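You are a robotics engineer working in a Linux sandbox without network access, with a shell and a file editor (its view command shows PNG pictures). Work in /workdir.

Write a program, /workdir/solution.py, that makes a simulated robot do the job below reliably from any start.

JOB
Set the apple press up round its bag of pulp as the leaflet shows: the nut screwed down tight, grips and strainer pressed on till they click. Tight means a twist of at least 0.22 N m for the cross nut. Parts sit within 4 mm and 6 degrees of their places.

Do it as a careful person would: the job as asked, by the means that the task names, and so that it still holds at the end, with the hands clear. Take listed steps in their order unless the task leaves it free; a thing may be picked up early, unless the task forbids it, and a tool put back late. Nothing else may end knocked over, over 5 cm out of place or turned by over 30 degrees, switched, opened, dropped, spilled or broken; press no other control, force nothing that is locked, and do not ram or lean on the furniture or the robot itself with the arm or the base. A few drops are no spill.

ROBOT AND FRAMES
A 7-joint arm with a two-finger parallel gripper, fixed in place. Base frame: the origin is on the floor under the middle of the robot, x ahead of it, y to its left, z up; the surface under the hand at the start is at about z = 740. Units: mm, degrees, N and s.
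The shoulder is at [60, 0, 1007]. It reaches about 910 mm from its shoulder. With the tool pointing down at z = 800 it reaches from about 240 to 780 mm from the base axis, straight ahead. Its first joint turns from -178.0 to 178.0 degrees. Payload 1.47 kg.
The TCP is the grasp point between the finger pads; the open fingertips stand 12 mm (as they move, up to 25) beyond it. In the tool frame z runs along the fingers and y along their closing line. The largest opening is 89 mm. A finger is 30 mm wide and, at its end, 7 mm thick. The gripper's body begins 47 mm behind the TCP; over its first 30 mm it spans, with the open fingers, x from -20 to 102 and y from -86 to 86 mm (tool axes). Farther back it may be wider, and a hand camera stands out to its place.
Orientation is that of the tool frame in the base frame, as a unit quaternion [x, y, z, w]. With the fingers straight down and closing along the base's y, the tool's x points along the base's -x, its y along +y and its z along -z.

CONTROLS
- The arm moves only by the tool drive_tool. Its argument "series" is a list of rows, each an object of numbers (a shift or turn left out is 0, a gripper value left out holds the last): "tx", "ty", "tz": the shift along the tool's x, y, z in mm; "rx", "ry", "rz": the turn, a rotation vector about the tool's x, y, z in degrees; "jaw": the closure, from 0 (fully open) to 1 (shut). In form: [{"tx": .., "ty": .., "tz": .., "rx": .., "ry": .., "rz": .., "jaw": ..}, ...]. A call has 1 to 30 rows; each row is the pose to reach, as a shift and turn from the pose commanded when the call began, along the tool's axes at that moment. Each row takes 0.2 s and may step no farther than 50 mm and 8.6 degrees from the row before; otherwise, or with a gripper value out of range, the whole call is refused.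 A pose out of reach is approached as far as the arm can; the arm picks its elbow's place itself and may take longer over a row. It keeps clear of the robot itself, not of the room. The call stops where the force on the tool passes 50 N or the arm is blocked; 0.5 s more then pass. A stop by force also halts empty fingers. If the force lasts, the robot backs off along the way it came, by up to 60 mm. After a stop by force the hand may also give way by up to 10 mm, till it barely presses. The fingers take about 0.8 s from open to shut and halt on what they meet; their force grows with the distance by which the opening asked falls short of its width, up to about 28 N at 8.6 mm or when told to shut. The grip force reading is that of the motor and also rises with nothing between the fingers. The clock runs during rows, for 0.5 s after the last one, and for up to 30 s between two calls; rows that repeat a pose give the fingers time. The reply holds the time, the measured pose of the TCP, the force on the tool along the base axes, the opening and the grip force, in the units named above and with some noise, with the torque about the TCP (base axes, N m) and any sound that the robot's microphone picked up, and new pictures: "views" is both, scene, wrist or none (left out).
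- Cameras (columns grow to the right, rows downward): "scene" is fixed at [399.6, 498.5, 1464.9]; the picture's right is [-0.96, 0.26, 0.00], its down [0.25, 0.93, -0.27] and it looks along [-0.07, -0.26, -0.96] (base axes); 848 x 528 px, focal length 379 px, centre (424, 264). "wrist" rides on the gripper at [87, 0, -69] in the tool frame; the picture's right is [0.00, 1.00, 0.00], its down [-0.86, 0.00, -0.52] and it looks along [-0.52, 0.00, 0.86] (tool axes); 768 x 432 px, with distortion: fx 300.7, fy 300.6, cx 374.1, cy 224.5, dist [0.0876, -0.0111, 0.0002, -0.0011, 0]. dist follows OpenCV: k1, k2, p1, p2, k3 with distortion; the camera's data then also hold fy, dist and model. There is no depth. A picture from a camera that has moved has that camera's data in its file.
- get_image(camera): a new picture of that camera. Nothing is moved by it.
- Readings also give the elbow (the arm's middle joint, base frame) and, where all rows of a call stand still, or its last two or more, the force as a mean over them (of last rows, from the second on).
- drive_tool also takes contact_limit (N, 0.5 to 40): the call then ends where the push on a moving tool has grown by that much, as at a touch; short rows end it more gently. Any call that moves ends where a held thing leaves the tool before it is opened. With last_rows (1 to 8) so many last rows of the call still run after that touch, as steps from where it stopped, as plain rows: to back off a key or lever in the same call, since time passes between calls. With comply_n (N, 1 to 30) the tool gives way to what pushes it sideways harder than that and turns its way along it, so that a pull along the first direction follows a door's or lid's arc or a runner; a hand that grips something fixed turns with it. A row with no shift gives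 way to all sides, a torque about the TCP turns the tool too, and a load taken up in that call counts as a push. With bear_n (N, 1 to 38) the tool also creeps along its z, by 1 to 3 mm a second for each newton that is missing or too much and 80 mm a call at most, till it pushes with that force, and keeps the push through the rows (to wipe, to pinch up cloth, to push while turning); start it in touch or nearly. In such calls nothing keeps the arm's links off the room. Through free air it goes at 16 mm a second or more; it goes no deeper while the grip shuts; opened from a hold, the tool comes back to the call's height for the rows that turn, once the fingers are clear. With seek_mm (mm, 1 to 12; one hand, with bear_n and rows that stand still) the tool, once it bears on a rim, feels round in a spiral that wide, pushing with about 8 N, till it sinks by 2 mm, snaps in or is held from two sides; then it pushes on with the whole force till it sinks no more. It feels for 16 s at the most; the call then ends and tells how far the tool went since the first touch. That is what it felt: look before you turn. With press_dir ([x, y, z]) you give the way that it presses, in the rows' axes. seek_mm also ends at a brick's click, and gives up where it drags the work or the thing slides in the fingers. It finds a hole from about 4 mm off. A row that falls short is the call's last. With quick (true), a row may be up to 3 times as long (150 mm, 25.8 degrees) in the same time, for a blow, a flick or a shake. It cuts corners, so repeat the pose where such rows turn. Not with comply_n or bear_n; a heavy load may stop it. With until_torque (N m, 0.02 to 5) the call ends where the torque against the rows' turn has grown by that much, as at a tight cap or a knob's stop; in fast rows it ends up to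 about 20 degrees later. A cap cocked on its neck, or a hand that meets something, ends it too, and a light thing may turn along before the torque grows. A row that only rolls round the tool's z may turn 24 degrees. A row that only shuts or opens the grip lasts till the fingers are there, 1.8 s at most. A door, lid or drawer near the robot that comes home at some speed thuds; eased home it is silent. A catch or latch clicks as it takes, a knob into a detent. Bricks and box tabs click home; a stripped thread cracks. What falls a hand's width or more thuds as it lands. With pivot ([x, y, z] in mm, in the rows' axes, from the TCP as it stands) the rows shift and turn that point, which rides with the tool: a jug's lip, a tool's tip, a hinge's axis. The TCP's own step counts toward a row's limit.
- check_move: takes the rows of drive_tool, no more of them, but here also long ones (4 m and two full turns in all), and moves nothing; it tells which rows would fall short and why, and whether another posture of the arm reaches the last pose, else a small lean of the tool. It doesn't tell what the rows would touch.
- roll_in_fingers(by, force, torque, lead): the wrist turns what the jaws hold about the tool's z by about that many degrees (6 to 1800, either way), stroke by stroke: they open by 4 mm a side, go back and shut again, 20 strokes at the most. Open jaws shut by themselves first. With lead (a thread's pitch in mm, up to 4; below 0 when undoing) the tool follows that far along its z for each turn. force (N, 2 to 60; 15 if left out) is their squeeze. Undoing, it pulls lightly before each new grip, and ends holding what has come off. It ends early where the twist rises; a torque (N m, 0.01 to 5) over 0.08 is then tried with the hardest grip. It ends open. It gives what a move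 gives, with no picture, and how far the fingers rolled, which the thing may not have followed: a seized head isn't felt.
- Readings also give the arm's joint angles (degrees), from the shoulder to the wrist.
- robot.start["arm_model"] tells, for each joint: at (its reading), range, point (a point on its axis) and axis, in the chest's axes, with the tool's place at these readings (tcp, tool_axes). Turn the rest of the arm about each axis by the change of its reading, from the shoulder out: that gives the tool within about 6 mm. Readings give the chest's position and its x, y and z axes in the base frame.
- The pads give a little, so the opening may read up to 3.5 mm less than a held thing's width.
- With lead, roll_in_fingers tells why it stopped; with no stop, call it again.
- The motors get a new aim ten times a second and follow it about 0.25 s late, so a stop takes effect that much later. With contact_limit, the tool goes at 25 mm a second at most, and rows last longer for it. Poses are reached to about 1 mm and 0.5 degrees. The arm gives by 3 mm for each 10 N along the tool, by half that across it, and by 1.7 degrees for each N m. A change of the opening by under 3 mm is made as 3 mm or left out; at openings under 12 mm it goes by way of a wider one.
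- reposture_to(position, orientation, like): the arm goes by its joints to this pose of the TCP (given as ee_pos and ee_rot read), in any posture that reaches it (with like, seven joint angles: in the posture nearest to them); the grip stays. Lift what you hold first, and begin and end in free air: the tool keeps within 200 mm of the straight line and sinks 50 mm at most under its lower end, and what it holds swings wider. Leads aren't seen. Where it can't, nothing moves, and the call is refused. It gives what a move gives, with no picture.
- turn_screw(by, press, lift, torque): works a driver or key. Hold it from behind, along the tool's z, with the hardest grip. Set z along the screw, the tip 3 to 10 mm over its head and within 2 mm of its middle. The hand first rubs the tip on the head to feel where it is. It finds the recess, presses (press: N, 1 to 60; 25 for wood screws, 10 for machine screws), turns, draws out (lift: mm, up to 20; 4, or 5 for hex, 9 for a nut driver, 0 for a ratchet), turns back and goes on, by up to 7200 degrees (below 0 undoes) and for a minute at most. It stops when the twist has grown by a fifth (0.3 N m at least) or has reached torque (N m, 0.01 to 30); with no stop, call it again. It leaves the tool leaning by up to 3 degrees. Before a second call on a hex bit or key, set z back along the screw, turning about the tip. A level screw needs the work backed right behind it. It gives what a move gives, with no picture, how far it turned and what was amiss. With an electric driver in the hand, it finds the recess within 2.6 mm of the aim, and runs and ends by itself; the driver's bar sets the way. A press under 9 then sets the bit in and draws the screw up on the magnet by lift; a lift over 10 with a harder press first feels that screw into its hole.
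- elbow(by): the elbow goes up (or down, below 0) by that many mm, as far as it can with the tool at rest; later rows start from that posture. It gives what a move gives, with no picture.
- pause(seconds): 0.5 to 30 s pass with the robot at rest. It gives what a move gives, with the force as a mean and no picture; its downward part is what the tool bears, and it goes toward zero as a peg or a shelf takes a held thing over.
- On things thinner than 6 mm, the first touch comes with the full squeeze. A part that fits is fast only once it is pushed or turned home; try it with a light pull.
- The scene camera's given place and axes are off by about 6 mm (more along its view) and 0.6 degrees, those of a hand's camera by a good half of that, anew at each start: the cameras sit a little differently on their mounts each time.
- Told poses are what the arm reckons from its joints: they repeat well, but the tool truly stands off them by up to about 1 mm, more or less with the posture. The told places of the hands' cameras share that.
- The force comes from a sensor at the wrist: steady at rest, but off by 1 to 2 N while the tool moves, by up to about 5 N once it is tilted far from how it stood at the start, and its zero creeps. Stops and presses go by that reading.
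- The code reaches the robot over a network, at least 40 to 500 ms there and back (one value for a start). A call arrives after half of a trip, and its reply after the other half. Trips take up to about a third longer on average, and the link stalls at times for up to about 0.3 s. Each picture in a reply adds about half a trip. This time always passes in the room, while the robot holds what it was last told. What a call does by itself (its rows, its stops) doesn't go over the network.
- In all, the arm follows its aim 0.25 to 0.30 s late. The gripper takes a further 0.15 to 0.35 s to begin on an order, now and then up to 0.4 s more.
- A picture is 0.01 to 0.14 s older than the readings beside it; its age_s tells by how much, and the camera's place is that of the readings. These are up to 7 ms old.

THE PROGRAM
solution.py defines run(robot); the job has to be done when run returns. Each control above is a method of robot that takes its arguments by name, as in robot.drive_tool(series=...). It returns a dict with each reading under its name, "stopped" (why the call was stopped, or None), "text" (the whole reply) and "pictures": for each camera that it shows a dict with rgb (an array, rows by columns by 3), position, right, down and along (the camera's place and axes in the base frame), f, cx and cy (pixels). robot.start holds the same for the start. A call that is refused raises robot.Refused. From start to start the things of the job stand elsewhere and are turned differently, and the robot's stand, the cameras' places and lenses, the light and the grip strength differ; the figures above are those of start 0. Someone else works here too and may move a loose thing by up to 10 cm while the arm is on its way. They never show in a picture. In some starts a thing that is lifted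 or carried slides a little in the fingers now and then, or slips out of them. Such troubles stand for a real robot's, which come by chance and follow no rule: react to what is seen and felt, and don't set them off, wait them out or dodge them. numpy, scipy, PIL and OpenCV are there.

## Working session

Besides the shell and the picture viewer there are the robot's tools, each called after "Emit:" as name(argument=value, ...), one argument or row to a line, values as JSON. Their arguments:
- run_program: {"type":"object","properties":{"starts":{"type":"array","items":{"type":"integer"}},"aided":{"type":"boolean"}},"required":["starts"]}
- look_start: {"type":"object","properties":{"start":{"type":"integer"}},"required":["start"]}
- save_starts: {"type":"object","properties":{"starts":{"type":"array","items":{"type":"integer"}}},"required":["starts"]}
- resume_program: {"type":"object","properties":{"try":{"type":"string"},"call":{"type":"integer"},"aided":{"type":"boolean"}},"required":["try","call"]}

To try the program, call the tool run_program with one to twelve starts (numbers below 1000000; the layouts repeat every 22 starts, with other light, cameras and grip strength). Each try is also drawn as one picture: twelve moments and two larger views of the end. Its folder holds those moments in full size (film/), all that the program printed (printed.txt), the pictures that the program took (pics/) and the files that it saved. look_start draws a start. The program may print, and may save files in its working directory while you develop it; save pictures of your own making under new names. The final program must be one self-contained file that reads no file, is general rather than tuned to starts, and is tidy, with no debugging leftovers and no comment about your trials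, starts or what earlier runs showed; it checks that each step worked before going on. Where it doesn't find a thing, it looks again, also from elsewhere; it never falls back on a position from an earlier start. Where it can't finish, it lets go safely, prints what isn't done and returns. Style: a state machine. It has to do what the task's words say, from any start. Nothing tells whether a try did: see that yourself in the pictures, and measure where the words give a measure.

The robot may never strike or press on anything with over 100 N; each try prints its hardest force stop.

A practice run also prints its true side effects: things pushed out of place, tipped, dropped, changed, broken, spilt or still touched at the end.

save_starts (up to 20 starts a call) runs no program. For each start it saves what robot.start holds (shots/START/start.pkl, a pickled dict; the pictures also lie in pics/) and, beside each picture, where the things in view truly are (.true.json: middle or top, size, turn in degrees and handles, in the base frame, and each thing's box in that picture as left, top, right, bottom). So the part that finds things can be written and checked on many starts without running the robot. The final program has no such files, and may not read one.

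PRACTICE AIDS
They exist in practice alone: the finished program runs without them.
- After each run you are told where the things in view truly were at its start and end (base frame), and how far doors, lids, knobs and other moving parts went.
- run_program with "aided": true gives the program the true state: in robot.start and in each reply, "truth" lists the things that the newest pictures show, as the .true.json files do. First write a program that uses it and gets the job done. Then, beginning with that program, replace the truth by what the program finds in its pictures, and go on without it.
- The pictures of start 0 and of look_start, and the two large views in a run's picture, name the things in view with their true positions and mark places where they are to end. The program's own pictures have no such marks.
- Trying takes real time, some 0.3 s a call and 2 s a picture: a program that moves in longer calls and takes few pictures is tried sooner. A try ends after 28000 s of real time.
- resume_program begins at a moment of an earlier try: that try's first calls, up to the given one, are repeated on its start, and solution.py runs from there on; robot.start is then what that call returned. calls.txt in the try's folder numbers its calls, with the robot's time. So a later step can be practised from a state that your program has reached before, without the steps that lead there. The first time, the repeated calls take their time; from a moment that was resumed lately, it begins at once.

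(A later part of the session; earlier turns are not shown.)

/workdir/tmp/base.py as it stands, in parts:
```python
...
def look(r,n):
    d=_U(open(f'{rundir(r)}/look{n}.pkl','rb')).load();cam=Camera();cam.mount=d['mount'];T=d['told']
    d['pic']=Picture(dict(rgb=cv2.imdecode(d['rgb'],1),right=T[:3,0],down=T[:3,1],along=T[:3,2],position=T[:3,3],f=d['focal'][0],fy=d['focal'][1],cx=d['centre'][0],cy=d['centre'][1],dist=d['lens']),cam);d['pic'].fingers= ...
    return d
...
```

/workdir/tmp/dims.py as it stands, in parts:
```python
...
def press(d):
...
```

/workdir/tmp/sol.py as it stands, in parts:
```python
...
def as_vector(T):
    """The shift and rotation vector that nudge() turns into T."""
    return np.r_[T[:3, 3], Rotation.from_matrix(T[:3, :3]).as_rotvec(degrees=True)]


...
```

```bash
cd /workdir && cat src/g_steps.py; cat tmp/v.py; cat tmp/base.py
```

```text
# ---------------------------------------------------------------- the leaflet's steps

class Step:
    """A part's place in the press's frame, the ways to it as shifts from that place, and the turns that it may
    have there.  Its bearers, each a thing's number in the assembly and a point of it, are what it has to meet;
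    its gate, given likewise, is what it has to get past on the way.  A part that has to be fastened stands
    proud of its place till it is.  From less than the slack over its goal, it can only slide home."""

    def __init__(self, kind, place, ways, bearers, turns=(0,), proud=0.0, gate=(), slack=2.5):
        self.kind, self.place, self.ways, self.turns, self.proud = kind, place, ways, turns, proud
        self.bearers, self.gate, self.slack = bearers, gate, slack

    def frame(self, assembly, bearers=()):
        """The press's frame, moved as the bearers are off their seats."""
        if self.kind == "grip":
            return assembly[NUT].pose
        press, bearers = assembly[PRESS].pose, bearers or self.bearers
        meant = np.array([point for _, point in bearers], float)
        found = np.array([apply(inverse(press) @ assembly[k].pose @ inverse(assembly[k].seat), point) for k, point in bearers])
        yaw = wrap(bearing(found[-1] - found[0]) - bearing(meant[-1] - meant[0])) * (length((meant[-1] - meant[0])[:2]) > 10)
        return press @ shift(*found.mean(0)) @ turn(z=yaw) @ shift(*-meant.mean(0))

    def concerned(self, assembly):
        """The parts of the assembly that this one has to meet or get past."""
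        return [assembly[k] for k in sorted({k for k, _ in [*self.bearers, *self.gate]} - {PRESS})]

    def routes(self, frame):
        return [[frame @ shift(*offset) @ self.place @ turn(z=angle) for offset in [*way, (0, 0, self.proud)]]
                for way in self.ways for angle in self.turns]

    def seats(self, frame):
        """The poses that a part may have in its place, or nearly in it."""
        turns = range(0, 180, 10) if self.kind == "nut" else (0,)
        return [frame @ shift(z=z) @ self.place @ turn(z=angle) for z in (0, 5, 11) for angle in turns]

    def seat_of(self, part, frame):
        """The place, with that of its turns that is nearest to the part's."""
        yaw = bearing((inverse(frame @ self.place) @ part.pose)[:2, 0])
        return self.place @ turn(z=yaw if self.turns is ANY_TURN else min(self.turns, key=lambda angle: abs(wrap(yaw - angle))))

    def has(self, part, frame, fastened):
        """Whether a part is in its place.  One that is fastened there can only be off by the error of the measure."""
        over, within = (0.0, 5.0) if fastened else (self.proud, 3.5)
        offset, middle = inverse(frame @ self.seat_of(part, frame)) @ part.pose, part.shape.middle
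        miss = apply(offset, middle) - middle
        if self.kind == "block" and offset[2, 3] + CRIB * abs(offset[2, 0]) + 11 * abs(offset[2, 1]) > 2.4:
            return False
        return length(miss - UP * np.clip(miss[2], 0, over)) < within and length(as_vector(offset)[3:]) < 5


def from_above(height):
    return [[(0, 0, height)]]


def block_step(layer, side):
    """A block lies in the notches of the two battens or blocks under it."""
    frame, under = turn(z=90 * layer) @ shift(0, CRIB * side, 178 + 16 * layer), HALF_PLATES + 2 * layer
    return Step("block", frame, from_above(18), [(under + k, apply(frame, (x, 0, 0))) for k, x in enumerate((CRIB, -CRIB))], END_FOR_END)


def half_plate_step(side):
    """A half plate goes down between the spindle and the basket's rib; the second one lies true to the first."""
    gate = [(PRESS, BAG_Z * UP), (BASKET + (side < 0), (72 * side, 0, BAG_Z))]
    bearers = gate if side > 0 else [(HALF_PLATES, (0, -CRIB, BAG_Z)), gate[0], (HALF_PLATES, (0, CRIB, BAG_Z))]
    return Step("half plate", shift(z=BAG_Z) @ turn(z=90 - 90 * side), [[(10 * side, 0, 33), (0, 0, 33)]], bearers, gate=gate)


ANY_TURN, END_FOR_END = range(0, 360, 15), (0, 180)
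PRESS, BASKET, HALF_PLATES, NUT = 0, 2, 6, 15
THRUST_Z, NUT_Z = 234.0, 260.0
BY_PRESS = [(PRESS, TRAY_Z * UP)]
LEAFLET = [
    *[Step(kind, shift(z=TRAY_Z) @ turn(z=90 - 90 * side), [[(6 * side, 0, 92), (6 * side, 0, 3.5), (0, 0, 3.5)]], BY_PRESS)
      for kind, side in (("green half", 1), ("red half", -1))],
    *[Step("pin", shift(0, PIN_Y * side, 77.5), from_above(89),
           [(k, (0, PIN_Y * side, BAG_Z)) for k in (PRESS, BASKET, BASKET + 1, BASKET + 1)], ANY_TURN, slack=8) for side in (1, -1)],
    *[half_plate_step(side) for side in (1, -1)],
    *[block_step(layer, side) for layer in range(3) for side in (1, -1)],
    Step("thrust plate", shift(z=THRUST_Z), from_above(SPINDLE_Z - THRUST_Z + 10), BY_PRESS, ANY_TURN),
    Step("nut", shift(z=NUT_Z), from_above(SPINDLE_Z - NUT_Z + 10), BY_PRESS, ANY_TURN, 11.5),
    *[Step("grip", shift(PEG_X * side, 0, 19.2), from_above(30), [(NUT, None)], ANY_TURN, 1.3, slack=14) for side in (1, -1)],
    Step("dish", shift(DISH_X), [[(x, y, 9), (0, 0, 9)] for x, y in ((-58, 0), (-14, 62), (-14, -62))], BY_PRESS, END_FOR_END, slack=4),
    Step("strainer", shift(OUTLET_X, 0, 58), from_above(26), BY_PRESS, ANY_TURN, 1.0),
]
from base import *
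# v.py RUN n[:x0,y0,x1,y1[,scale]] ...
r=sys.argv[1];ims=[]
for a in sys.argv[2:]:
    n,*c=a.split(':')
    d=look(r,int(n));site=d['site'];pic=d['pic']
    things=[(sh,d['drift']@T) for sh,T in site.things(d['held'])]
    if d['held']: things.append((d['held'].shape,d['tool']@d['hold']))
    c=[int(v) for v in c[0].split(',')] if c else [0,0,768,432,1]
    s=c[4] if len(c)>4 else max(1,768//(c[2]-c[0]))
    im=draw(pic,things,s);raw=draw(pic,[],s)
    cut=lambda im:im[c[1]*s:c[3]*s,c[0]*s:c[2]*s]
    ims.append(np.hstack([cut(raw),cut(im)]))
w=max(i.shape[1] for i in ims)
save(np.vstack([np.pad(i,((0,0),(0,w-i.shape[1]),(0,0))) for i in ims]))
import sys,pickle,glob,os,json,time
_src=''.join(open(f).read() for f in sorted(glob.glob('/workdir/src/[a-z]_*.py')))
with open(f'/workdir/tmp/sol{os.getpid()}.tmp','w') as _f: _f.write(_src)
os.replace(f'/workdir/tmp/sol{os.getpid()}.tmp','/workdir/tmp/sol.py')
sys.path.insert(0,'/workdir/tmp')
from sol import *
def load(s): return pickle.load(open(f'/workdir/shots/{s}/start.pkl','rb'))
KN={'half plate':'half plate','press block':'block','thrust plate':'thrust plate','blue juice dish':'dish','green basket half':'green half','red basket half':'red half','basket pin':'pin','cross nut':'nut','outlet strainer':'strainer','yellow grip':'grip'}
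def truth_pose(t):
    k=KN[t['name']];c=np.array(t['centre']);y=t['yaw'];S=SHAPES[k]
    if k.endswith(' half') or k=='half plate': R=turn(z=y+90)
    elif k=='dish': R=turn(z=y+90)
    elif k=='nut' and t['tilt']>45: R=turn(z=y)@turn(x=90)
    elif k=='grip' and t['tilt']>45: R=turn(z=y)@turn(y=90)
    else: R=turn(z=y)
    return k,shift(*c)@R@shift(*-S.middle)
def truths(s):
    out=[]
    for c in('scene','wrist'):
        for t in json.load(open(f'/workdir/shots/{s}/pics/000_{c}.true.json'))['things']:
            if not any(t['centre']==o['centre'] for o in out): out.append(t)
    return [truth_pose(t) for t in out]
def true_press(s):
    T=dict((k,T) for k,T in truths(s))['strainer'];y=round(bearing(T[:3,0])+90)
    return shift(T[0,3],T[1,3],740)@turn(z=y)@shift(90,-435)
def toolof(d):
    T=shift(*d['ee_pos']);T[:3,:3]=Rotation.from_quat(d['ee_rot']).as_matrix();return T
import sol
def _ga(s,n):
    if n in('stacks','stack_colours'):
        o=Shape(s.__dict__['solids'],step=100);s.stacks,s.stack_colours=o.stacks,o.stack_colours;return getattr(s,n)
    raise AttributeError(n)
Shape.__getattr__=_ga
class _Dummy:
    survey=plan=carry=None
class _U(pickle.Unpickler):
    def find_class(s,m,n): return _Dummy if m=='__main__' else super().find_class(m,n)
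    def persistent_load(s,k): return getattr(sol,k[6:],_Dummy) if k.startswith('class:') else FEET if k=='feet' else SHAPES[k]
def rundir(r): return glob.glob(f'/workdir/runs/{r}*')[0]
def look(r,n):
    d=_U(open(f'{rundir(r)}/look{n}.pkl','rb')).load();cam=Camera();cam.mount=d['mount'];T=d['told']
    d['pic']=Picture(dict(rgb=cv2.imdecode(d['rgb'],1),right=T[:3,0],down=T[:3,1],along=T[:3,2],position=T[:3,3],f=d['focal'][0],fy=d['focal'][1],cx=d['centre'][0],cy=d['centre'][1],dist=d['lens']),cam);d['pic'].fingers=[(finger_shape(d['opening']),d['tool'])]
    return d
def looks(r): return sorted(int(f.split('look')[-1][:-4]) for f in glob.glob(f'{rundir(r)}/look*.pkl'))
def state(r,n): return _U(open(f'{rundir(r)}/st{n}.pkl','rb')).load()
def draw(pic,things,scale=1,extra=()):
    im=cv2.resize(pic.rgb.astype(np.uint8),None,fx=scale,fy=scale,interpolation=cv2.INTER_CUBIC)
    for k,t in enumerate(things):
        e=Edges(pic,*t,[o for o in things if o is not t])
        for p in e.pixels: cv2.circle(im,tuple(((p+.5)*scale-.5).round().astype(int)),1 if scale>1.5 else 0,(255,0,255),-1)
    for sh,T in extra:
        for p in pic.project(apply(T,sh.points)):
            if pic.holds(p): cv2.circle(im,tuple(((p+.5)*scale-.5).round().astype(int)),1,(0,255,255),-1)
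    return im
def save(im,name='a'): cv2.imwrite(f'/workdir/tmp/{name}.png',im[...,::-1])
np.set_printoptions(suppress=True,precision=2,linewidth=160)
def true_site(s):
    ref=pickle.load(open('/workdir/tmp/site19.pkl','rb'));P=true_press(s);K=Kinematics(load(s))
    site=Site.__new__(Site);site.press=Thing('press',P);site.fitted=[];site.spindle=Thing('spindle',P);site.low,site.high=ref.low,ref.high
    site.fixtures=[(sh,P) for sh,_ in ref.fixtures];site.bounds=[(sh,P) for sh,_ in ref.bounds[:-1]]+[(ref.bounds[-1][0],shift(*K.shoulder))]
    site.loose=[Thing(k,T) for k,T in truths(s)]+[Thing('rack',P@shift(-35,435))]
    return site,K
def runpics(r,cam):
    out=[]
    for f in sorted(glob.glob(f'{rundir(r)}/pics/*wrist.png')):
        if not os.path.exists(f[:-3]+'json'): continue
        d=json.load(open(f[:-3]+'json'));d['rgb']=cv2.imread(f)[...,::-1];out.append((os.path.basename(f),d))
        if len(out)>12: break
    return out
```

```bash
cd /workdir && ./lg 035_start122 136 325 900
```

```text
plan #151: | plan red half fit it 1.06 [216.5 527.7 791.3] [77.5 -0.0 89.0] [-0.00 -1.00]
approach #151: | look 155 | seen 0.70 [-0.20 0.10 -0.21]
grasp #155: | grasp 14.00 13.00 [0.44 0.28 -0.17 -0.02 -0.19 0.02] [-0.40 -0.30 0.40]
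lift #160: | lifted 14.00 [0.1 0.1 -2.1] [-0.05 0.05 0.01] | look 163 | hold 0.62 0 [-0.67 -0.35 0.56 0.08 0.02 0.08]
carry #163: | low way 35
line_up #165: | look 166 | hold 0.61 0.03 [-1.2 -0.5 0.4 0.7 4.6 0.3] | press [0.1 0.5 -1.2 0.1 0.1 0.3] | frame [0.00 0.00 0.00 0.00 0.00 0.00] [0.00 0.00 0.00 0.00 0.00 0.00] | look 170 | hold 0.60 0.03 [-1.8 -0.6 0.4 0.2 10.6 0.4] | press [-0.24 -0.23 -0.66 -0.03 -0.06 -0.11] | frame [0.00 0.00 0.00 0.00 0.00 0.00] [0.00 0.00 0.00 0.00 0.00 0.00] | look 174 | hold 0.60 0.03 [-2.0 -0.6 0.3 0.2 12.2 0.6] | press [-0.05 0.03 -0.85 0.01 -0.11 -0.08] | frame [0.00 0.00 0.00 0.00 0.00 0.00] [0.00 0.00 0.00 0.00 0.00 0.00] | TROUBLE it met something on the way in
carry #180: | low way 36
line_up #182: | look 183 | hold 0.57 0.03 [-2.3 -0.6 0.8 0.2 14.9 0.4]
lower #186: | lowered 0 -0.29 True [0.00 0.00]
search #189: | look 193 | look 197 | look 201 | look 205 | hunt red half [215.9 528.4 758.8] [217. 528. 791.] [0. 0. 1.] [1529.49    0.68 2167.08    1.24   -0.24    0.02] [217. 528. 791.] [0. 0. 1.] [1529.29    0.68 2166.73    1.24   -0.24    0.02] | searched [] | ADOPT red half [216.8 527.5 791.2] up [0.00 0.00 1.00] tilt 0 TRUE [218.0, 530.0, 792.0] tilt 0 z [740.0, 845.0]
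plan #205: | plan red half fit it 1.70 [216.8 527.5 791.2] [77.5 -1.4 93.2] [0.34 -0.94]
approach #205: | look 209 | seen 0.70 [-0.16 -0.02 -0.06]
grasp #209: | grasp 14.00 13.00 [0.53 0.12 -0.12 -0.04 -0.13 0.09] [0.00 -0.10 0.20]
lift #213: | lifted 14.00 [0.0 -0.1 -2.1] [-0.03 0.02 0.00] | look 216 | hold 0.64 0.03 [-0.61 0.08 0.69 -0.21 -0.11 -0.32]
carry #216: | low way 37
line_up #218: | look 219 | hold 0.57 0.06 [-1.1 0.2 2.6 -1.0 -6.3 -0.4] | press [0.1 1.0 -0.4 -0.0 -0.0 0.1] | frame [0.00 0.00 0.00 0.00 0.00 0.00] [0.00 0.00 0.00 0.00 0.00 0.00] | look 223 | hold 0.64 0.03 [-1.5 0.2 3.2 -0.9 -8.5 -0.2] | press [0.56 0.78 -0.58 -0.07 -0.06 -0.00] | frame [0.00 0.00 0.00 0.00 0.00 0.00] [0.00 0.00 0.00 0.00 0.00 0.00] | TROUBLE it met something on the way in
carry #227: | low way 37
line_up #229: | look 230 | hold 0.56 0.05 [-2.4 -0.0 5.0 -1.7 -10.9 -0.6]
lower #233: | lowered 0 -0.30 True [0.00 0.00]
search #236: | look 240 | look 244 | look 248 | look 252 | hunt red half [217.3 527.8 758.8] [217. 527. 791.] [ 0. -0.  1.] [1422.74    0.66 2135.18    1.22   -0.09    0.02] [217. 527. 791.] [ 0. -0.  1.] [1418.29    0.66 2131.88    1.22   -0.09    0.02] | searched [] | ADOPT red half [217.2 526.7 791.3] up [0.00 -0.00 1.00] tilt 0 TRUE [219.0, 529.0, 792.0] tilt 0 z [740.0, 845.0]
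plan #252: | plan red half fit it 1.77 [217.2 526.7 791.3] [77.5 1.4 93.2] [0.34 -0.94]
approach #252: | look 256 | seen 0.71 [0.43 0.33 -0.02]
grasp #256: | grasp 14.00 13.00 [0.30 0.19 -0.26 -0.01 -0.20 -0.02] [0.60 -0.10 0.20]
lift #260: | lifted 14.00 [0.1 -0.2 -2.1] [-0.01 0.05 0.01] | look 263 | hold 0.63 0 [-0.55 -0.21 0.64 0.67 -0.16 0.37]
carry #263: | low way 33
line_up #265: | look 266 | hold 0.61 0.03 [-1.0 -0.4 0.8 1.0 3.9 0.4] | press [-0.10 -0.25 -0.51 0.02 -0.02 0.11] | frame [0.00 0.00 0.00 0.00 0.00 0.00] [0.00 0.00 0.00 0.00 0.00 0.00] | look 270 | hold 0.59 0.03 [-1.2 -0.4 0.5 0.5 9.2 0.3] | press [0.1 -0.4 -1.1 0.0 -0.0 0.2] | frame [0.00 0.00 0.00 0.00 0.00 0.00] [0.00 0.00 0.00 0.00 0.00 0.00] | look 274 | hold 0.60 0.03 [-1.4 -0.5 0.6 0.2 11.3 0.4] | press [0.06 0.14 -0.97 0.07 0.02 0.18] | frame [0.00 0.00 0.00 0.00 0.00 0.00] [0.00 0.00 0.00 0.00 0.00 0.00] | TROUBLE it met something on the way in
carry #280: | low way 33
line_up #282: | look 283 | hold 0.61 0.03 [-1.8 -0.4 1.1 0.0 15.1 0.3] | look 287 | hold 0.61 0.03 [-1.8 -0.4 1.2 -0.0 15.1 0.2]
lower #290: | lowered 0 -0.66 True [0.00 0.00]
search #293: | look 297 | look 301 | look 305 | look 309 | hunt red half [216.9 526.7 758.8] [217. 527. 791.] [0. 0. 1.] [1515.26    0.68 2145.97    1.25   -0.28    0.02] [217. 527. 791.] [0. 0. 1.] [1511.98    0.68 2142.7     1.25   -0.27    0.02] | searched [] | ADOPT red half [217.5 526.5 791.1] up [0.00 0.00 1.00] tilt 0 TRUE [219.0, 529.0, 792.0] tilt 0 z [740.0, 845.0]
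plan #309: | plan red half fit it 1.77 [217.5 526.5 791.1] [77.5 0.0 89.0] [-0.00 -1.00]
approach #309: | look 313 | seen 0.69 [0.24 -0.20 -0.13]
grasp #313: | grasp 14.00 13.00 [-0.06 0.06 -0.35 0.09 0.16 -0.23] [0.10 -0.10 0.50]
lift #318: | lifted 14.00 [0.2 0.1 -2.0] [-0.06 0.04 -0.01] | look 321 | hold 0.58 0 [0.14 0.01 0.66 -0.10 -0.08 -0.02]
carry #321: | low way 35 | drive_tool.heard: thud | STOP drive_tool: stopped in row 11: the held thing left the tool | TROUBLE it left the fingers
recover #322: | pause.heard: thud
search #325: | look 329 | look 333 | look 337 | look 341 | hunt red half [237.5 440.1 758.8] [495. 232. 811.] [-0.65  0.44 -0.62] [  2.92   0.33 145.72  -0.02  -1.01   0.  ] [485. 211. 811.] [-0.58 -0.64  0.5 ] [  2.77   0.27 179.01   0.02  -4.4    0.  ] | hunt dish [237.5 440.1 758.8] [278. 343. 763.] [-0.  0.  1.] [679.85   0.81 454.26   2.1    2.02   0.  ] [278. 343. 763.] [-0. -0.  1.] [674.71   0.8  453.06   2.1    1.99   0.  ] | look 346 | look 349 | look 352 | look 355 | look 358 | hint [500. 412. 823.] [  4.36   0.34 172.81   0.02  28.61   0.  ] [513. 422. 852.] [  4.31   0.34 198.41  -0.01  21.86   0.  ] [505. 440. 823.] [  2.49   0.32 115.49   0.     4.39   0.  ] | look 361 | look 364 | look 367 | look 371 | hunt red half [455.8 382.2 883.8] [515. 429. 850.] [-0.21  0.88 -0.42] [  6.32   0.3  315.63  -0.     9.2    0.02] [515. 428. 850.] [-0.21  0.88 -0.42] [  5.92   0.3  322.1
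```

```bash
cd /workdir && cat src/f_planning.py
```

```text
# ---------------------------------------------------------------- choosing a grasp

def all_round(z, width):
    return [((0, 0, z), turn(z=a)[:3, 0], width, 0.0) for a in range(0, 180, 15)]


def slat(k, z, cost, hoop=0.0):
    return apply(turn(z=16.3 * k), (79.6 + hoop / 2, 0, z)), turn(z=16.3 * k)[:3, 0], 8.8 + hoop, cost


X, Y = np.eye(3)[:2]
SLATS = [((77.5, 0, 97), X, 13.0, 0.0), *[slat(k, 97, 0.3) for k in (-5, -4, -3, -2, 2, 3, 4, 5)],
         *[slat(k, 8, 2.0) for k in (-5, -2, 0, 2, 5)], *[slat(k, 30, 0.5, 2.0) for k in (-5, 5)]]
# Where the pads may take a part: a point, the closing line, the width there and a cost.
HANDLES = {
    "green half": SLATS, "red half": SLATS,
    "pin": all_round(96, 18.8) + all_round(99, 18.8),
    "half plate": [((CRIB, y, 27), X, 22.0, abs(y) / 50) for y in range(-24, 25, 8)] + [((37.6, 0, 7), X, 73.5, 3.0)]
    + [((x, y, 6.8), UP, 13.6, 2.0) for x, y in ((10, -24), (10, 24), (65, 0))],
    "block": [((x, 0, 16), Y, 22.0, abs(x) / 25) for x in range(-40, 41, 10)]
    + [((x, 0, 12), axis, width, 3.0) for x in (-53, -20, 0, 20, 53) for axis, width in ((Y, 22.0), (UP, 24.0))],
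    "thrust plate": all_round(20, 33.6),
    "nut": [((0, 0, 16), Y, 30.0, 0.0), ((0, 0, 8), Y, 30.0, 1.0), ((0, 0, 12), UP, 24.0, 0.0)]
    + [((x, 0, z), X, 9.6, 0.0) for x in (-PEG_X, PEG_X) for z in (32, 35)],
    "grip": all_round(27, 24.0) + [((0, 0, 22), UP, 44.0, 1.0)],
    "dish": [((x, 0, 35), X, 3.0, 0.3) for x in (-48.5, 48.5)]
    + [((x, y, 35), Y, 3.0, 0.5) for x in (-24, 24) for y in (-26.5, 26.5)]
    + [((x, 0, z), Y, 56.0, 2.0 * (z < 20)) for x in (-28, 28) for z in (10, 34)] + [((x, 0, 22), UP, 44.0, 2.0) for x in (-40, 40)],
    "strainer": all_round(31, 27.6) + all_round(35, 27.6),
}
BITES = {4: 0.6, 8: 0.15, 12: 0.0}
SIDEWAYS = {-11: 0.8, -8: 0.3, 0: 0.0, 8: 0.3, 11: 0.8}
STEEPEST, TIGHTEST, FAR, BACK = 72.0, 1.0, 16.0, 36.0
CELL, CELLS = 5, 600
FIT, SHIFT, TIP, TOPPLE, DRAG = "fit it", "shift it on the bench", "tip it upright", "let it topple", "drag it"


class Grasps:
    """All the ways to hold one kind of part, as poses of the tool in the part's frame."""

    def __init__(self, kind):
        rows = []
        for point, across, width, cost in HANDLES[kind]:
            first = unit(np.cross(np.cross(across, UP if abs(across[2]) < 0.5 else Y), across))
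            for y, angle in itertools.product((across, -across), range(0, 360, 10)):
                frame = shift(*point)
                frame[:3, :3] = np.c_[np.cross(y, first), y, first] @ turn(y=angle)[:3, :3]
                rows += [(frame @ shift(-side, 0, bite - fingertip(width)), width, cost + BITES[bite] + SIDEWAYS[side])
                         for bite in BITES for side in SIDEWAYS]
        self.shape, self.heavy, self.fits = SHAPES[kind], kind in HALVES, {}
        self.tools, self.widths, self.costs = (np.array(column) for column in zip(*rows))
        self.tips = np.array([fingertip(width) for width in self.widths])
        if kind == "pin":
            eyes = self.tools[:, :3, :3] @ CAMERA_AT + self.tools[:, :3, 3]
            shaft_span = np.degrees(np.arccos((unit(eyes) * unit(eyes - 80 * UP)).sum(1)))
            self.costs += 0.3 * np.maximum(13 - shaft_span, 0)

    def suit(self, purpose):
        """Which grasps suit a purpose: the nut is fitted along its axis, and is only lifted by its hub."""
        if self.shape is not SHAPES["nut"]:
            return np.ones(len(self.tools), bool)
        along_axis = (self.tools[:, 2, 2] < -0.999) & (length(self.tools[:, :2, 3]) < 1)
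        return {TIP: self.widths < 12, FIT: along_axis}.get(purpose, self.widths > 12)

    def above(self, pose, floor):
        """Which grasps lean no more than they may and keep the hand above the floor, with the part at this pose."""
        upward, heights = pose[2, :3] @ self.tools[:, :3, :3], self.tools[:, :3, 3] @ pose[2, :3] + pose[2, 3]
        tips = self.tips * upward[:, 2] - 15 * np.abs(upward[:, 0]) - (self.widths / 2 + 16) * np.abs(upward[:, 1])
        usable = (heights + tips > floor + 2) & (-upward[:, 2] > np.cos(np.radians(STEEPEST)))
        for width in np.unique(self.widths):
            these = usable & (self.widths == width)
            lowest = np.minimum(finger_shape(width + 11).lowest(upward[these]), HAND.lowest(upward[these]) - 4)
            usable[these] = heights[these] + lowest > floor + 2
        return usable

    def twists(self, pose):
        """For each grasp, a cost for the twist of a heavy part's weight about the closing line."""
        pads = self.tools[:, :3, 3] + self.tools[:, :3, 2] * (self.tips[:, None] - 8)
        levers = np.abs(np.cross(self.shape.balance - pads, self.tools[:, :3, 1]) @ pose[2, :3]) * self.heavy
        return np.where(levers < 42, (levers / 28) ** 2, np.inf)

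    def fit(self, k):
        """Whether the hand touches the part with its pads alone."""
        if k not in self.fits:
            self.fits[k] = all(gap((shape, self.tools[k]), (self.shape, np.eye(4))) > 1.0
                               for shape in (finger_shape(self.widths[k] + 5), HAND))
        return self.fits[k]


def gap(one, other):
    """A lower bound of the distance between two things, each (shape, pose), up to FAR."""
    least = FAR
    for (shape, pose), (body, place) in ((one, other), (other, one)):
        between = inverse(place) @ pose
        middle = apply(between, shape.middle)
        if length(middle - np.clip(middle, body.low, body.high)) > shape.radius + FAR:
            return FAR
        points = apply(between, shape.points)
        points = points[((points > body.low - FAR) & (points < body.high + FAR)).all(1)]
        if len(points):
            least = min(least, body.distance(points).min())
    return least


def misses(part, tools, opening):
    return all(gap((finger_shape(opening), tool), part) > 1 for tool in tools)


def rises_past(part, tool, opening):
    """Whether open fingers can go straight up from a part."""
    return misses(part, [shift(z=z) @ tool for z in (0, 6, 14, 28, 40, 55, 80, 110)], opening)


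def first_of(moves):
    return next(filter(None, moves), None)


def standing_at(height, shape, pose):
    """The pose, raised or lowered till the shape's lowest point is at a height."""
    return shift(z=height - apply(pose, shape.corners)[:, 2].min()) @ pose


def solids_of(things):
    return [apply(pose, corners) for shape, pose in things for corners, _ in shape.solids]


def relief(solids, room=0):
    """A map of the base frame from above: the top of the highest convex solid within this room of each cell."""
    tops = np.full((CELLS, CELLS), -1e4, np.float32)
    for corners in sorted(solids, key=lambda corners: corners[:, 2].max()):
        cv2.fillConvexPoly(tops, cv2.convexHull(np.int32(corners[:, :2] / CELL + CELLS / 2)), corners[:, 2].max())
    return cv2.dilate(tops, cv2.getStructuringElement(cv2.MORPH_ELLIPSE, (2 * room // CELL + 1,) * 2))


def cheapest_walk(costs):
    """A column for each row of a table, from the middle one by neighbours back to it, with the least sum of costs."""
    middle = costs.shape[1] // 2
    totals, walk = [np.where(np.arange(costs.shape[1]) == middle, 0, np.inf)], [middle]
    for row in costs[1:]:
        totals.append(row + minimum_filter1d(totals[-1], 3))
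    for total in totals[-2::-1]:
        first = max(walk[0] - 1, 0)
        walk.insert(0, first + total[first:walk[0] + 2].argmin())
    return walk


class Move:
    """What is to be done with a part: where the tool picks it and how the tool then holds it (both in the
    part's frame), its width there, the opening to come with, how far it comes in along the fingers,
    and the poses on the part's way, the last one its goal."""

    def __init__(self, part, purpose, pick, tool, width, opening, back, route):
        self.part, self.purpose, self.pick, self.tool, self.width = part, purpose, pick, tool, width
        self.opening, self.back, self.route, self.origin = opening, back, route, part.pose


class Planner:
    """Chooses grasps that the arm reaches and that keep the hand clear of everything."""
    RISES = (20, 55, 100, 160, 230)

    def __init__(self, site, kinematics):
        self.site, self.kinematics, self.grasps = site, kinematics, {}

    def grasps_of(self, kind):
        if kind not in self.grasps:
            self.grasps[kind] = Grasps(kind)
        return self.grasps[kind]

    def postures(self, tools):
        """The joint angles for tool poses, and a cost for each that is infinite out of reach."""
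        keys = np.round(np.c_[tools[:, :3, 3] / 14, tools[:, :3, 1:3].reshape(-1, 6) * 12]).astype(int)
        _, first, which = np.unique(keys, axis=0, return_index=True, return_inverse=True)
        joints, reached = self.kinematics.solve(tools[first])
        lifts = np.clip(BENCH_Z + SPINDLE_Z + 70 - tools[first, 2, 3], 50, 110)
        lifted, liftable = self.kinematics.solve([shift(z=lift) @ tool for lift, tool in zip(lifts, tools[first])])
        strain = np.maximum(self.kinematics.strain(joints), self.kinematics.strain(lifted))
        strain[~reached | ~liftable | (np.abs(lifted - joints).max(1) > 60)] = np.inf
        lean = np.degrees(np.arccos(np.clip(-tools[:, 2, 2], -1, 1)))
        slant = np.degrees(np.arccos(np.clip(-tools[:, 2, :3] @ CAMERA_VIEW, -1, 1)))
        return joints[which.ravel()], strain[which.ravel()] + 0.5 * (lean / 45) ** 2 + 0.3 * (slant / 50) ** 2 + np.abs(tools[:, 2, 1])

    def clearance(self, tools, opening, joints, but=()):
        """How near the hand and arm come to anything at these tool poses and above the first and last of them."""
        centres, radii = self.kinematics.links(joints)
        things, least = self.site.things(*but) + self.site.bounds, min(FAR, (centres[:, 2] - radii).min() - self.site.bench_z)
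        ends = [tools[0]] + [tools[-1]] * bool(np.abs(tools[-1] - tools[0])[:2].max() > 0.1)
        for tool in [*tools[::-1], *(shift(z=rise) @ end for rise in self.RISES for end in ends)]:
            balls = centres + tool[:3, 3] - tools[-1][:3, 3]
            for shape, pose in things:
                least = min(least, gap((finger_shape(opening), tool), (shape, pose)), gap((HAND, tool), (shape, pose)) - 1.5)
                if shape is not self.site.bounds[-1][0]:
                    least = min(least, (shape.distance(apply(inverse(pose), balls)) - radii).min())
                if least < TIGHTEST:
                    return least
        return least

    def crowding(self, tools, opening, joints, but=()):
        """A cost that grows as the clearance shrinks."""
        clear = self.clearance(tools, opening, joints, but)
        if clear < TIGHTEST or len(tools) > 1 and not self.kinematics.can_follow(tools):
            return np.inf
        return 5 / clear - 5 / FAR

    def tilted(self, part, angle):
        """The part's pose with its far side raised by an angle, as fingers that reach out so will leave it."""
        outward = unit((part.centre - self.kinematics.shoulder) * [1, 1, 0])
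        pose = about(part.centre, turn(*angle * np.cross(outward, UP))) @ part.pose
        return standing_at(part.heights.min(), part.shape, pose)

    def choose(self, parts, purpose, routes, shun, tilt=0.0):
        """The best move of one of the parts along one of the routes, or None.  Shunned grasps cost more."""
        if not routes:
            return None
        grasps, floor = self.grasps_of(parts[0].kind), self.site.bench_z
        origins, goals = [self.tilted(part, tilt) for part in parts], [route[-1] for route in routes]
        pickable = [grasps.suit(purpose) & grasps.above(origin, floor) for origin in origins]
        placeable = np.array([grasps.above(goal, floor) for goal in goals])
        pick_joints, pick_costs = self.posture_table(origins, grasps, pickable & placeable.any(0))
        place_joints, place_costs = self.posture_table(goals, grasps, placeable & np.isfinite(pick_costs).any(0))
        if purpose != TIP:
            pick_costs += [grasps.twists(origin) for origin in origins]
            place_costs += [grasps.twists(goal) for goal in goals]
        costs = pick_costs[:, None] + place_costs[None] + grasps.costs
        for tool in shun:
            costs += 0.8 * (np.einsum("nij,ij->n", grasps.tools[:, :3, :3], tool[:3, :3]) > 2.9)
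        known, best, lowest = {}, None, np.inf
        for p, r, k in zip(*np.unravel_index(np.argsort(costs, axis=None), costs.shape)):
            cost, part, tool, width = costs[p, r, k], parts[p], grasps.tools[k], grasps.widths[k]
            if cost >= lowest - 0.1 or len(known) > (400 if best else 2500):
                break
            if not grasps.fit(k):
                continue
            grasp, opening = origins[p] @ tool, width + 11 + tilt / 3
            ends = [([pose @ tool for pose in routes[r]], width + 8, place_joints[r, k]), ([grasp], opening, pick_joints[p, k])]
            keys = [(np.round(np.array(tools)[[0, -1], :3] * [30, 30, 30, 1]).astype(int).tobytes(), wide) for tools, wide, _ in ends]
            for key, end in zip(keys, ends):
                if key not in known and cost + sum(known.get(key, 0) for key in keys) < lowest:
                    known[key] = self.crowding(*end, [part])
            cost += sum(known.get(key, np.inf) for key in keys)
            back = self.way_in(part, grasp, opening, pick_joints[p, k]) if cost < lowest else None
            if back is not None:
                best, lowest = Move(part, purpose, inverse(part.pose) @ grasp, tool, width, opening, back, routes[r]), cost
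                best.cost = cost
        return best

    def way_in(self, part, grasp, opening, joints):
        """0 if the fingers can come straight down to a grasp, BACK if they can come in lengthwise, else None."""
        if rises_past(part, grasp, opening):
            return 0.0
        tools = [grasp @ shift(z=-BACK * share) for share in (1, 0.6, 0.3, 0)]
        if misses(part, tools, opening) and self.clearance(tools, opening, joints, [part]) > TIGHTEST:
            return BACK if self.clearance(tools[:1], opening, joints) > TIGHTEST else None
        return None

    def best_route(self, part, hold, width, routes):
        """The best of the routes for a part that sits so in the fingers, or None if none is open."""
        ways = [np.array(route) @ inverse(hold) for route in routes]
        joints, costs = self.postures(np.array([tools[-1] for tools in ways]))
        best, lowest = None, np.inf
        for k in np.argsort(costs)[:40]:
            low = min(apply(ways[k][-1], shape.corners)[:, 2].min() for shape in (HAND, finger_shape(width + 8)))
            if costs[k] < lowest and low > self.site.bench_z + 1:
                cost = costs[k] + self.crowding(ways[k], width + 8, joints[k], [part])
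                best, lowest = (routes[k], cost) if cost < lowest else (best, lowest)
        return best

    def skyline(self, part):
        """A relief for a carried part to keep above.  Loose things may have been moved, and missing ones be anywhere."""
        site = self.site
        floor = site.bench_z + max([20] + [SHAPES[kind].high[2] for kind in STOCK if site.missing(kind)])
        rooms = ((site.bounds, 10), (site.things(part), 20), ([thing for thing in site.loose if thing is not part], 110))
        return np.max([relief(solids_of(things), room) for things, room in rooms], 0).clip(floor) + 22

    def skimming(self, joints, carried, skyline, pulls):
        """The tool's pose at these joint angles, drawn outward by each of the pulls and lowered onto the skyline."""
        tool = self.kinematics.forward(joints)[0][0]
        links = [centre + lathe((radius, -radius), (radius, radius)) for centre, radius in zip(*self.kinematics.links(joints))]
        depths = relief([corners * [1, 1, -1] for corners in links + solids_of((shape, tool @ pose) for shape, pose in carried)])
        rows, columns = np.nonzero(depths > -1e4)
        cells = np.int32(np.round(np.outer(pulls, unit((tool[:3, 3] - self.kinematics.shoulder)[:2])) / CELL))
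        return [shift(CELL * x, CELL * y, (skyline[rows + y, columns + x] + depths[rows, columns]).max()) @ tool for x, y in cells]

    def low_way(self, part, carried, first, last):
        """Tool poses from one posture to another that are no higher than need be for the arm and for what it
        carries, each (shape, pose in the tool's frame).  None if the arm can't follow them."""
        postures = np.r_[[first] * 5, np.linspace(first, last, 8 + int(np.abs(last - first).sum() / 5)), [last] * 5]
        skyline, pulls, steps = self.skyline(part), np.arange(-180, 181, 15), np.arange(len(postures))
        table = np.array([self.skimming(joints, carried, skyline, pulls) for joints in postures])
        needs = table[..., 2, 3].copy()
        for _ in range(4):
            joints, reached = self.kinematics.solve(table)
            effort = np.reshape(1e4 * ~reached + 80 * self.kinematics.strain(joints), (len(table), -1))
            walk = cheapest_walk(table[..., 2, 3] + 0.15 * np.abs(pulls) + effort)
            way, heights = table[steps, walk], (needs[steps, walk] - 40 * np.maximum(np.abs(steps[:, None] - steps) - 2, 0)).max(1)
            heights[[0, -1]] = np.maximum(heights[[0, -1]], self.kinematics.forward([first, last])[0][:, 2, 3])
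            way[:, 2, 3] = np.minimum(np.maximum.accumulate(heights), np.maximum.accumulate(heights[::-1])[::-1])
            joints, reached = self.kinematics.solve(way)
            if reached.all() and np.abs(np.diff(joints, axis=0)).max() < 30:
                return way
            table[..., 2, 3] = np.maximum(table[..., 2, 3], way[:, 2, 3:])
        return None

    def posture_table(self, poses, grasps, usable):
        """Joint angles and costs for each pose of a part and each grasp; infinite costs for those not usable."""
        joints, costs = np.zeros((*usable.shape, 7), np.float32), np.full(usable.shape, np.inf)
        for which, ks in zip(*(batches(index, 40000) for index in np.nonzero(usable))):
            joints[which, ks], costs[which, ks] = self.postures(np.array(poses)[which] @ grasps.tools[ks])
        return joints, costs

    def pressing(self, point, pitches, way=(np.eye(4),)):
        """The best tool pose that has the shut fingertips on a point from above and can go a way from there, or None."""
        tools = np.array([shift(*point) @ tool_down(heading, pitch) @ shift(z=-fingertip(0))
                          for heading in range(0, 360, 15) for pitch in pitches])
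        joints, costs = self.postures(way[-1] @ tools)
        costs = np.maximum(costs, self.postures(tools)[1]) + 20 * (1 + tools[:, 2, 2])
        for k in np.flatnonzero(np.isfinite(costs)):
            costs[k] += self.crowding([shift(z=8 + 12 * abs(tools[k, 2, 0])) @ step @ tools[k] for step in way], 0, joints[k])
        return tools[costs.argmin()] if np.isfinite(costs.min()) else None

    def view_of(self, part):
        """A tool pose over the press from which the hand camera sees a part there."""
        way = bearing(part.centre - self.kinematics.shoulder)
        views = np.array([viewpoint(part.centre, way + side, 25, max(BENCH_Z + 480 - part.centre[2], 200))
                          for side in range(90, 271, 30)])
        return views[self.postures(views)[1].argmin()]

    def next_move(self, parts, routes, shun):
        """A move that gains something; else one that lays a part where there is such a move; else one that changes anything."""
        move, rests = self.gaining_move(parts, routes, shun), RESTS[parts[0].kind]
        for tilt, part in itertools.product((0, 16, 22, 28), parts):
            for rest in [resting(part.shape, -part.pose[2, :3]), *rests[:2] * (tilt == 0)]:
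                move = move or self.shifting(part, [rest], shun, lambda: self.gaining_move([part], routes, ()), tilt)
        for rest, part in itertools.product(rests[:2], parts):
            if move is None and np.abs(rest[2, :3] - part.pose[2, :3]).max() > 0.3:
                move = self.toppling(part, rest, shun)
        return move or first_of(map(self.dragging, parts)) or self.clearing(parts[0], shun)

    def clearing(self, part, shun):
        """A move that lays a part on a free spot of the bench, in any way; None if there is no grasp."""
        poses = [*RESTS[part.kind], grounded(part.shape, -part.pose[2, :3])]
        return first_of(self.choose([part], SHIFT, self.to_free_spots(part, [pose]), shun) for pose in poses)

    def gaining_move(self, parts, routes, shun):
        """The move that fits one of the parts, else one that stands a part upright, else None."""
        kind, upright = parts[0].kind, RESTS[parts[0].kind][0]
        move = None if kind in HALVES and parts[0].pose[2, 2] < 0.8 else self.choose(parts, FIT, routes, shun)
        for part in parts:
            if move is None and part.pose[2, 2] < 0.8 < upright[2, 2]:
                move = self.tipping(part, shun) or self.shifting(part, [upright], shun, lambda: True)
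            if move is None and part.pose[2, 2] < -0.5 and upright[2, 2] > 0.8:
                move = self.toppling(part, upright, shun)
        return move

    def toppling(self, part, rest, shun):
        """A move that sets a part down leaning as little as can be from a resting pose, into which it surely falls."""
        def leaning(angle):
            downs = [[-(turn(*turn(z=way)[:3, 0] * lean) @ rest)[2, :3] for lean in (angle, angle + 10)] for way in range(0, 360, 90)]
            return [grounded(part.shape, down) for down, further in downs if resting(part.shape, further)[2, :3] @ rest[2, :3] > 0.9]
        return first_of(self.choose([part], TOPPLE, self.to_free_spots(part, leaning(angle)), shun) for angle in (20, 35, 50, 60))

    def to_free_spots(self, part, poses):
        """Routes that set a part down in one of these poses, turned any way, where the bench is free."""
        return [[shift(*spot + UP * z) @ turn(z=yaw) @ pose for z in (25, 0)]
                for spot in self.free_spots(part) for pose in poses for yaw in range(0, 360, 30)]

    def shifting(self, part, poses, shun, useful, tilt=0.0):
        """A move to a free spot of the bench, where the part, in one of these poses, has to pass a test."""
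        here, routes = part.pose, self.to_free_spots(part, poses)
        for _ in range(12):
            move = self.choose([part], SHIFT, routes, shun, tilt)
            if move is None:
                break
            part.pose = move.route[-1]
            passed, part.pose = useful(), here
            if passed:
                return move
            routes = [route for route in routes if np.abs(route[-1] - move.route[-1])[:3, :3].max() > 0.1]
        return None

    def tipping(self, part, shun):
        """The move that rolls a nut or a basket half from its side over its bottom rim; None for any other part."""
        site, shape, bore = self.site, part.shape, part.pose[:3, 2]
        if part.kind not in ("nut", *HALVES) or abs(bore[2]) > 0.7 or part.heights.min() > site.bench_z + 3:
            return None
        axis, angle = unit(np.cross(bore, UP)), angle_between(bore, UP)
        rim = min(apply(part.pose, shape.corners[shape.corners[:, 2] < 0.5]), key=lambda corner: corner[2])
        route = [standing_at(part.heights.min() + 0.6, shape, about(rim, turn(*axis * angle * share)) @ part.pose)
                 for share in np.linspace(0, 1, 10)[1:]]
        if not site.on_bench(apply(route[-1], shape.balance), 0.3 * shape.radius) \
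                or any(gap((shape, pose), thing) < 2 for pose in route[1:] for thing in site.things(part)):
            return None
        return self.choose([part], TIP, [route], shun)

    def dragging(self, part):
        """The move that draws a part over the bench by the fingertips on its top, to where it is handier; or None."""
        site, points, balance = self.site, apply(part.pose, part.shape.points), apply(part.pose, part.shape.balance)
        others = site.things(part) + site.bounds
        least = [min(gap(part, other) - 2, 4) for other in others]
        point = points[(length((points - balance)[:, :2]) - 20 * points[:, 2]).argmin()]
        pulls = np.array([turn(z=way)[:3, 0] * far for way in range(0, 360, 20) for far in (50, 100, 160)])
        for pull in pulls[np.argsort(self.handiness(part, (part.centre + pulls) * [1, 1, 0] + site.bench_z * UP))]:
            way = [shift(*pull * share) for share in np.linspace(0, 1, 6)]
            if not site.on_press(part) and site.on_bench(balance + pull, 40) \
                    and all(gap((part.shape, step @ part.pose), other) > room for step in way for other, room in zip(others, least)):
                tool = self.pressing(point, (0, 20, 40, 55), way)
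                if tool is not None:
                    tool = inverse(part.pose) @ tool
                    return Move(part, DRAG, tool, tool, 0, 0, 0, [step @ part.pose for step in way])
        return None

    def handiness(self, part, spots):
        """A cost for each point of the bench as a place for a part: low where there is room and the arm is at ease."""
        site, flat = self.site, apply(inverse(self.site.press.pose), spots)[:, :2]
        room = np.minimum(flat - site.low, site.high - flat).min(-1) + 30
        for (shape, pose), z in itertools.product(site.things(part), (8, 66)):
            room = np.minimum(room, shape.distance(apply(inverse(pose), spots + z * UP)))
        room -= part.shape.radius
        reach = length((spots - self.kinematics.shoulder)[:, :2])
        return np.maximum(70 - room, 0) + 0.3 * np.abs(reach - 450) + 0.03 * length(spots - part.centre) + 1e4 * (room < 12)

    def free_spots(self, part, count=3):
        """The handiest points of the bench, apart from each other."""
        site, chosen = self.site, []
        grid = np.dstack(np.meshgrid(*[np.arange(a + 60, b - 59, 20) for a, b in zip(site.low, site.high)]))
        spots = apply(site.press.pose, level(grid.reshape(-1, 2), 0))
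        cost = self.handiness(part, spots)
        while len(chosen) < count and cost.min() < 1e4:
            chosen.append(spots[cost.argmin()])
            cost[length(spots - chosen[-1]) < 90] = np.inf
        return chosen
```

```bash
cd /workdir/tmp && OMP_NUM_THREADS=1 python3 v.py 035_start122 115 166 174 && python3 - <<'E'
from base import *
for n in (98,115,166,170,174,183,219,223,266,283):
    d=look('035_start122',n)
    print(n,[(t['name'],t['centre'],t['yaw'],t['tilt']) for t in d.get('truth',[]) if 'half' in t['name'] and 'basket' in t['name']])
print(as_vector(d['site'].press.pose))
E
```

```text
98 [('green basket half', [520.0, 435.0, 955.0], -61.0, 4), ('red basket half', [214.0, 531.0, 792.0], 136.0, 0)]
115 [('green basket half', [519.0, 431.0, 862.0], -61.0, 0), ('red basket half', [214.0, 531.0, 792.0], 136.0, 0)]
166 [('green basket half', [520.0, 429.0, 862.0], -59.0, 0), ('red basket half', [458.0, 378.0, 960.0], 135.0, 5)]
170 [('green basket half', [518.0, 431.0, 862.0], -60.0, 0), ('red basket half', [458.0, 377.0, 954.0], 136.0, 6)]
174 [('green basket half', [517.0, 433.0, 862.0], -62.0, 0), ('red basket half', [456.0, 378.0, 955.0], 135.0, 2)]
183 [('green basket half', [518.0, 433.0, 862.0], -63.0, 0), ('red basket half', [220.0, 528.0, 849.0], 145.0, 2)]
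219 [('green basket half', [517.0, 429.0, 862.0], -59.0, 0), ('red basket half', [458.0, 377.0, 956.0], 134.0, 6)]
223 [('green basket half', [517.0, 433.0, 863.0], -62.0, 0), ('red basket half', [456.0, 379.0, 953.0], 134.0, 2)]
266 [('green basket half', [516.0, 429.0, 862.0], -59.0, 0), ('red basket half', [457.0, 377.0, 961.0], 135.0, 5)]
283 [('green basket half', [517.0, 433.0, 862.0], -63.0, 0), ('red basket half', [219.0, 528.0, 849.0], 145.0, 3)]
[485.19 411.5  738.77   0.     0.    44.98]
```

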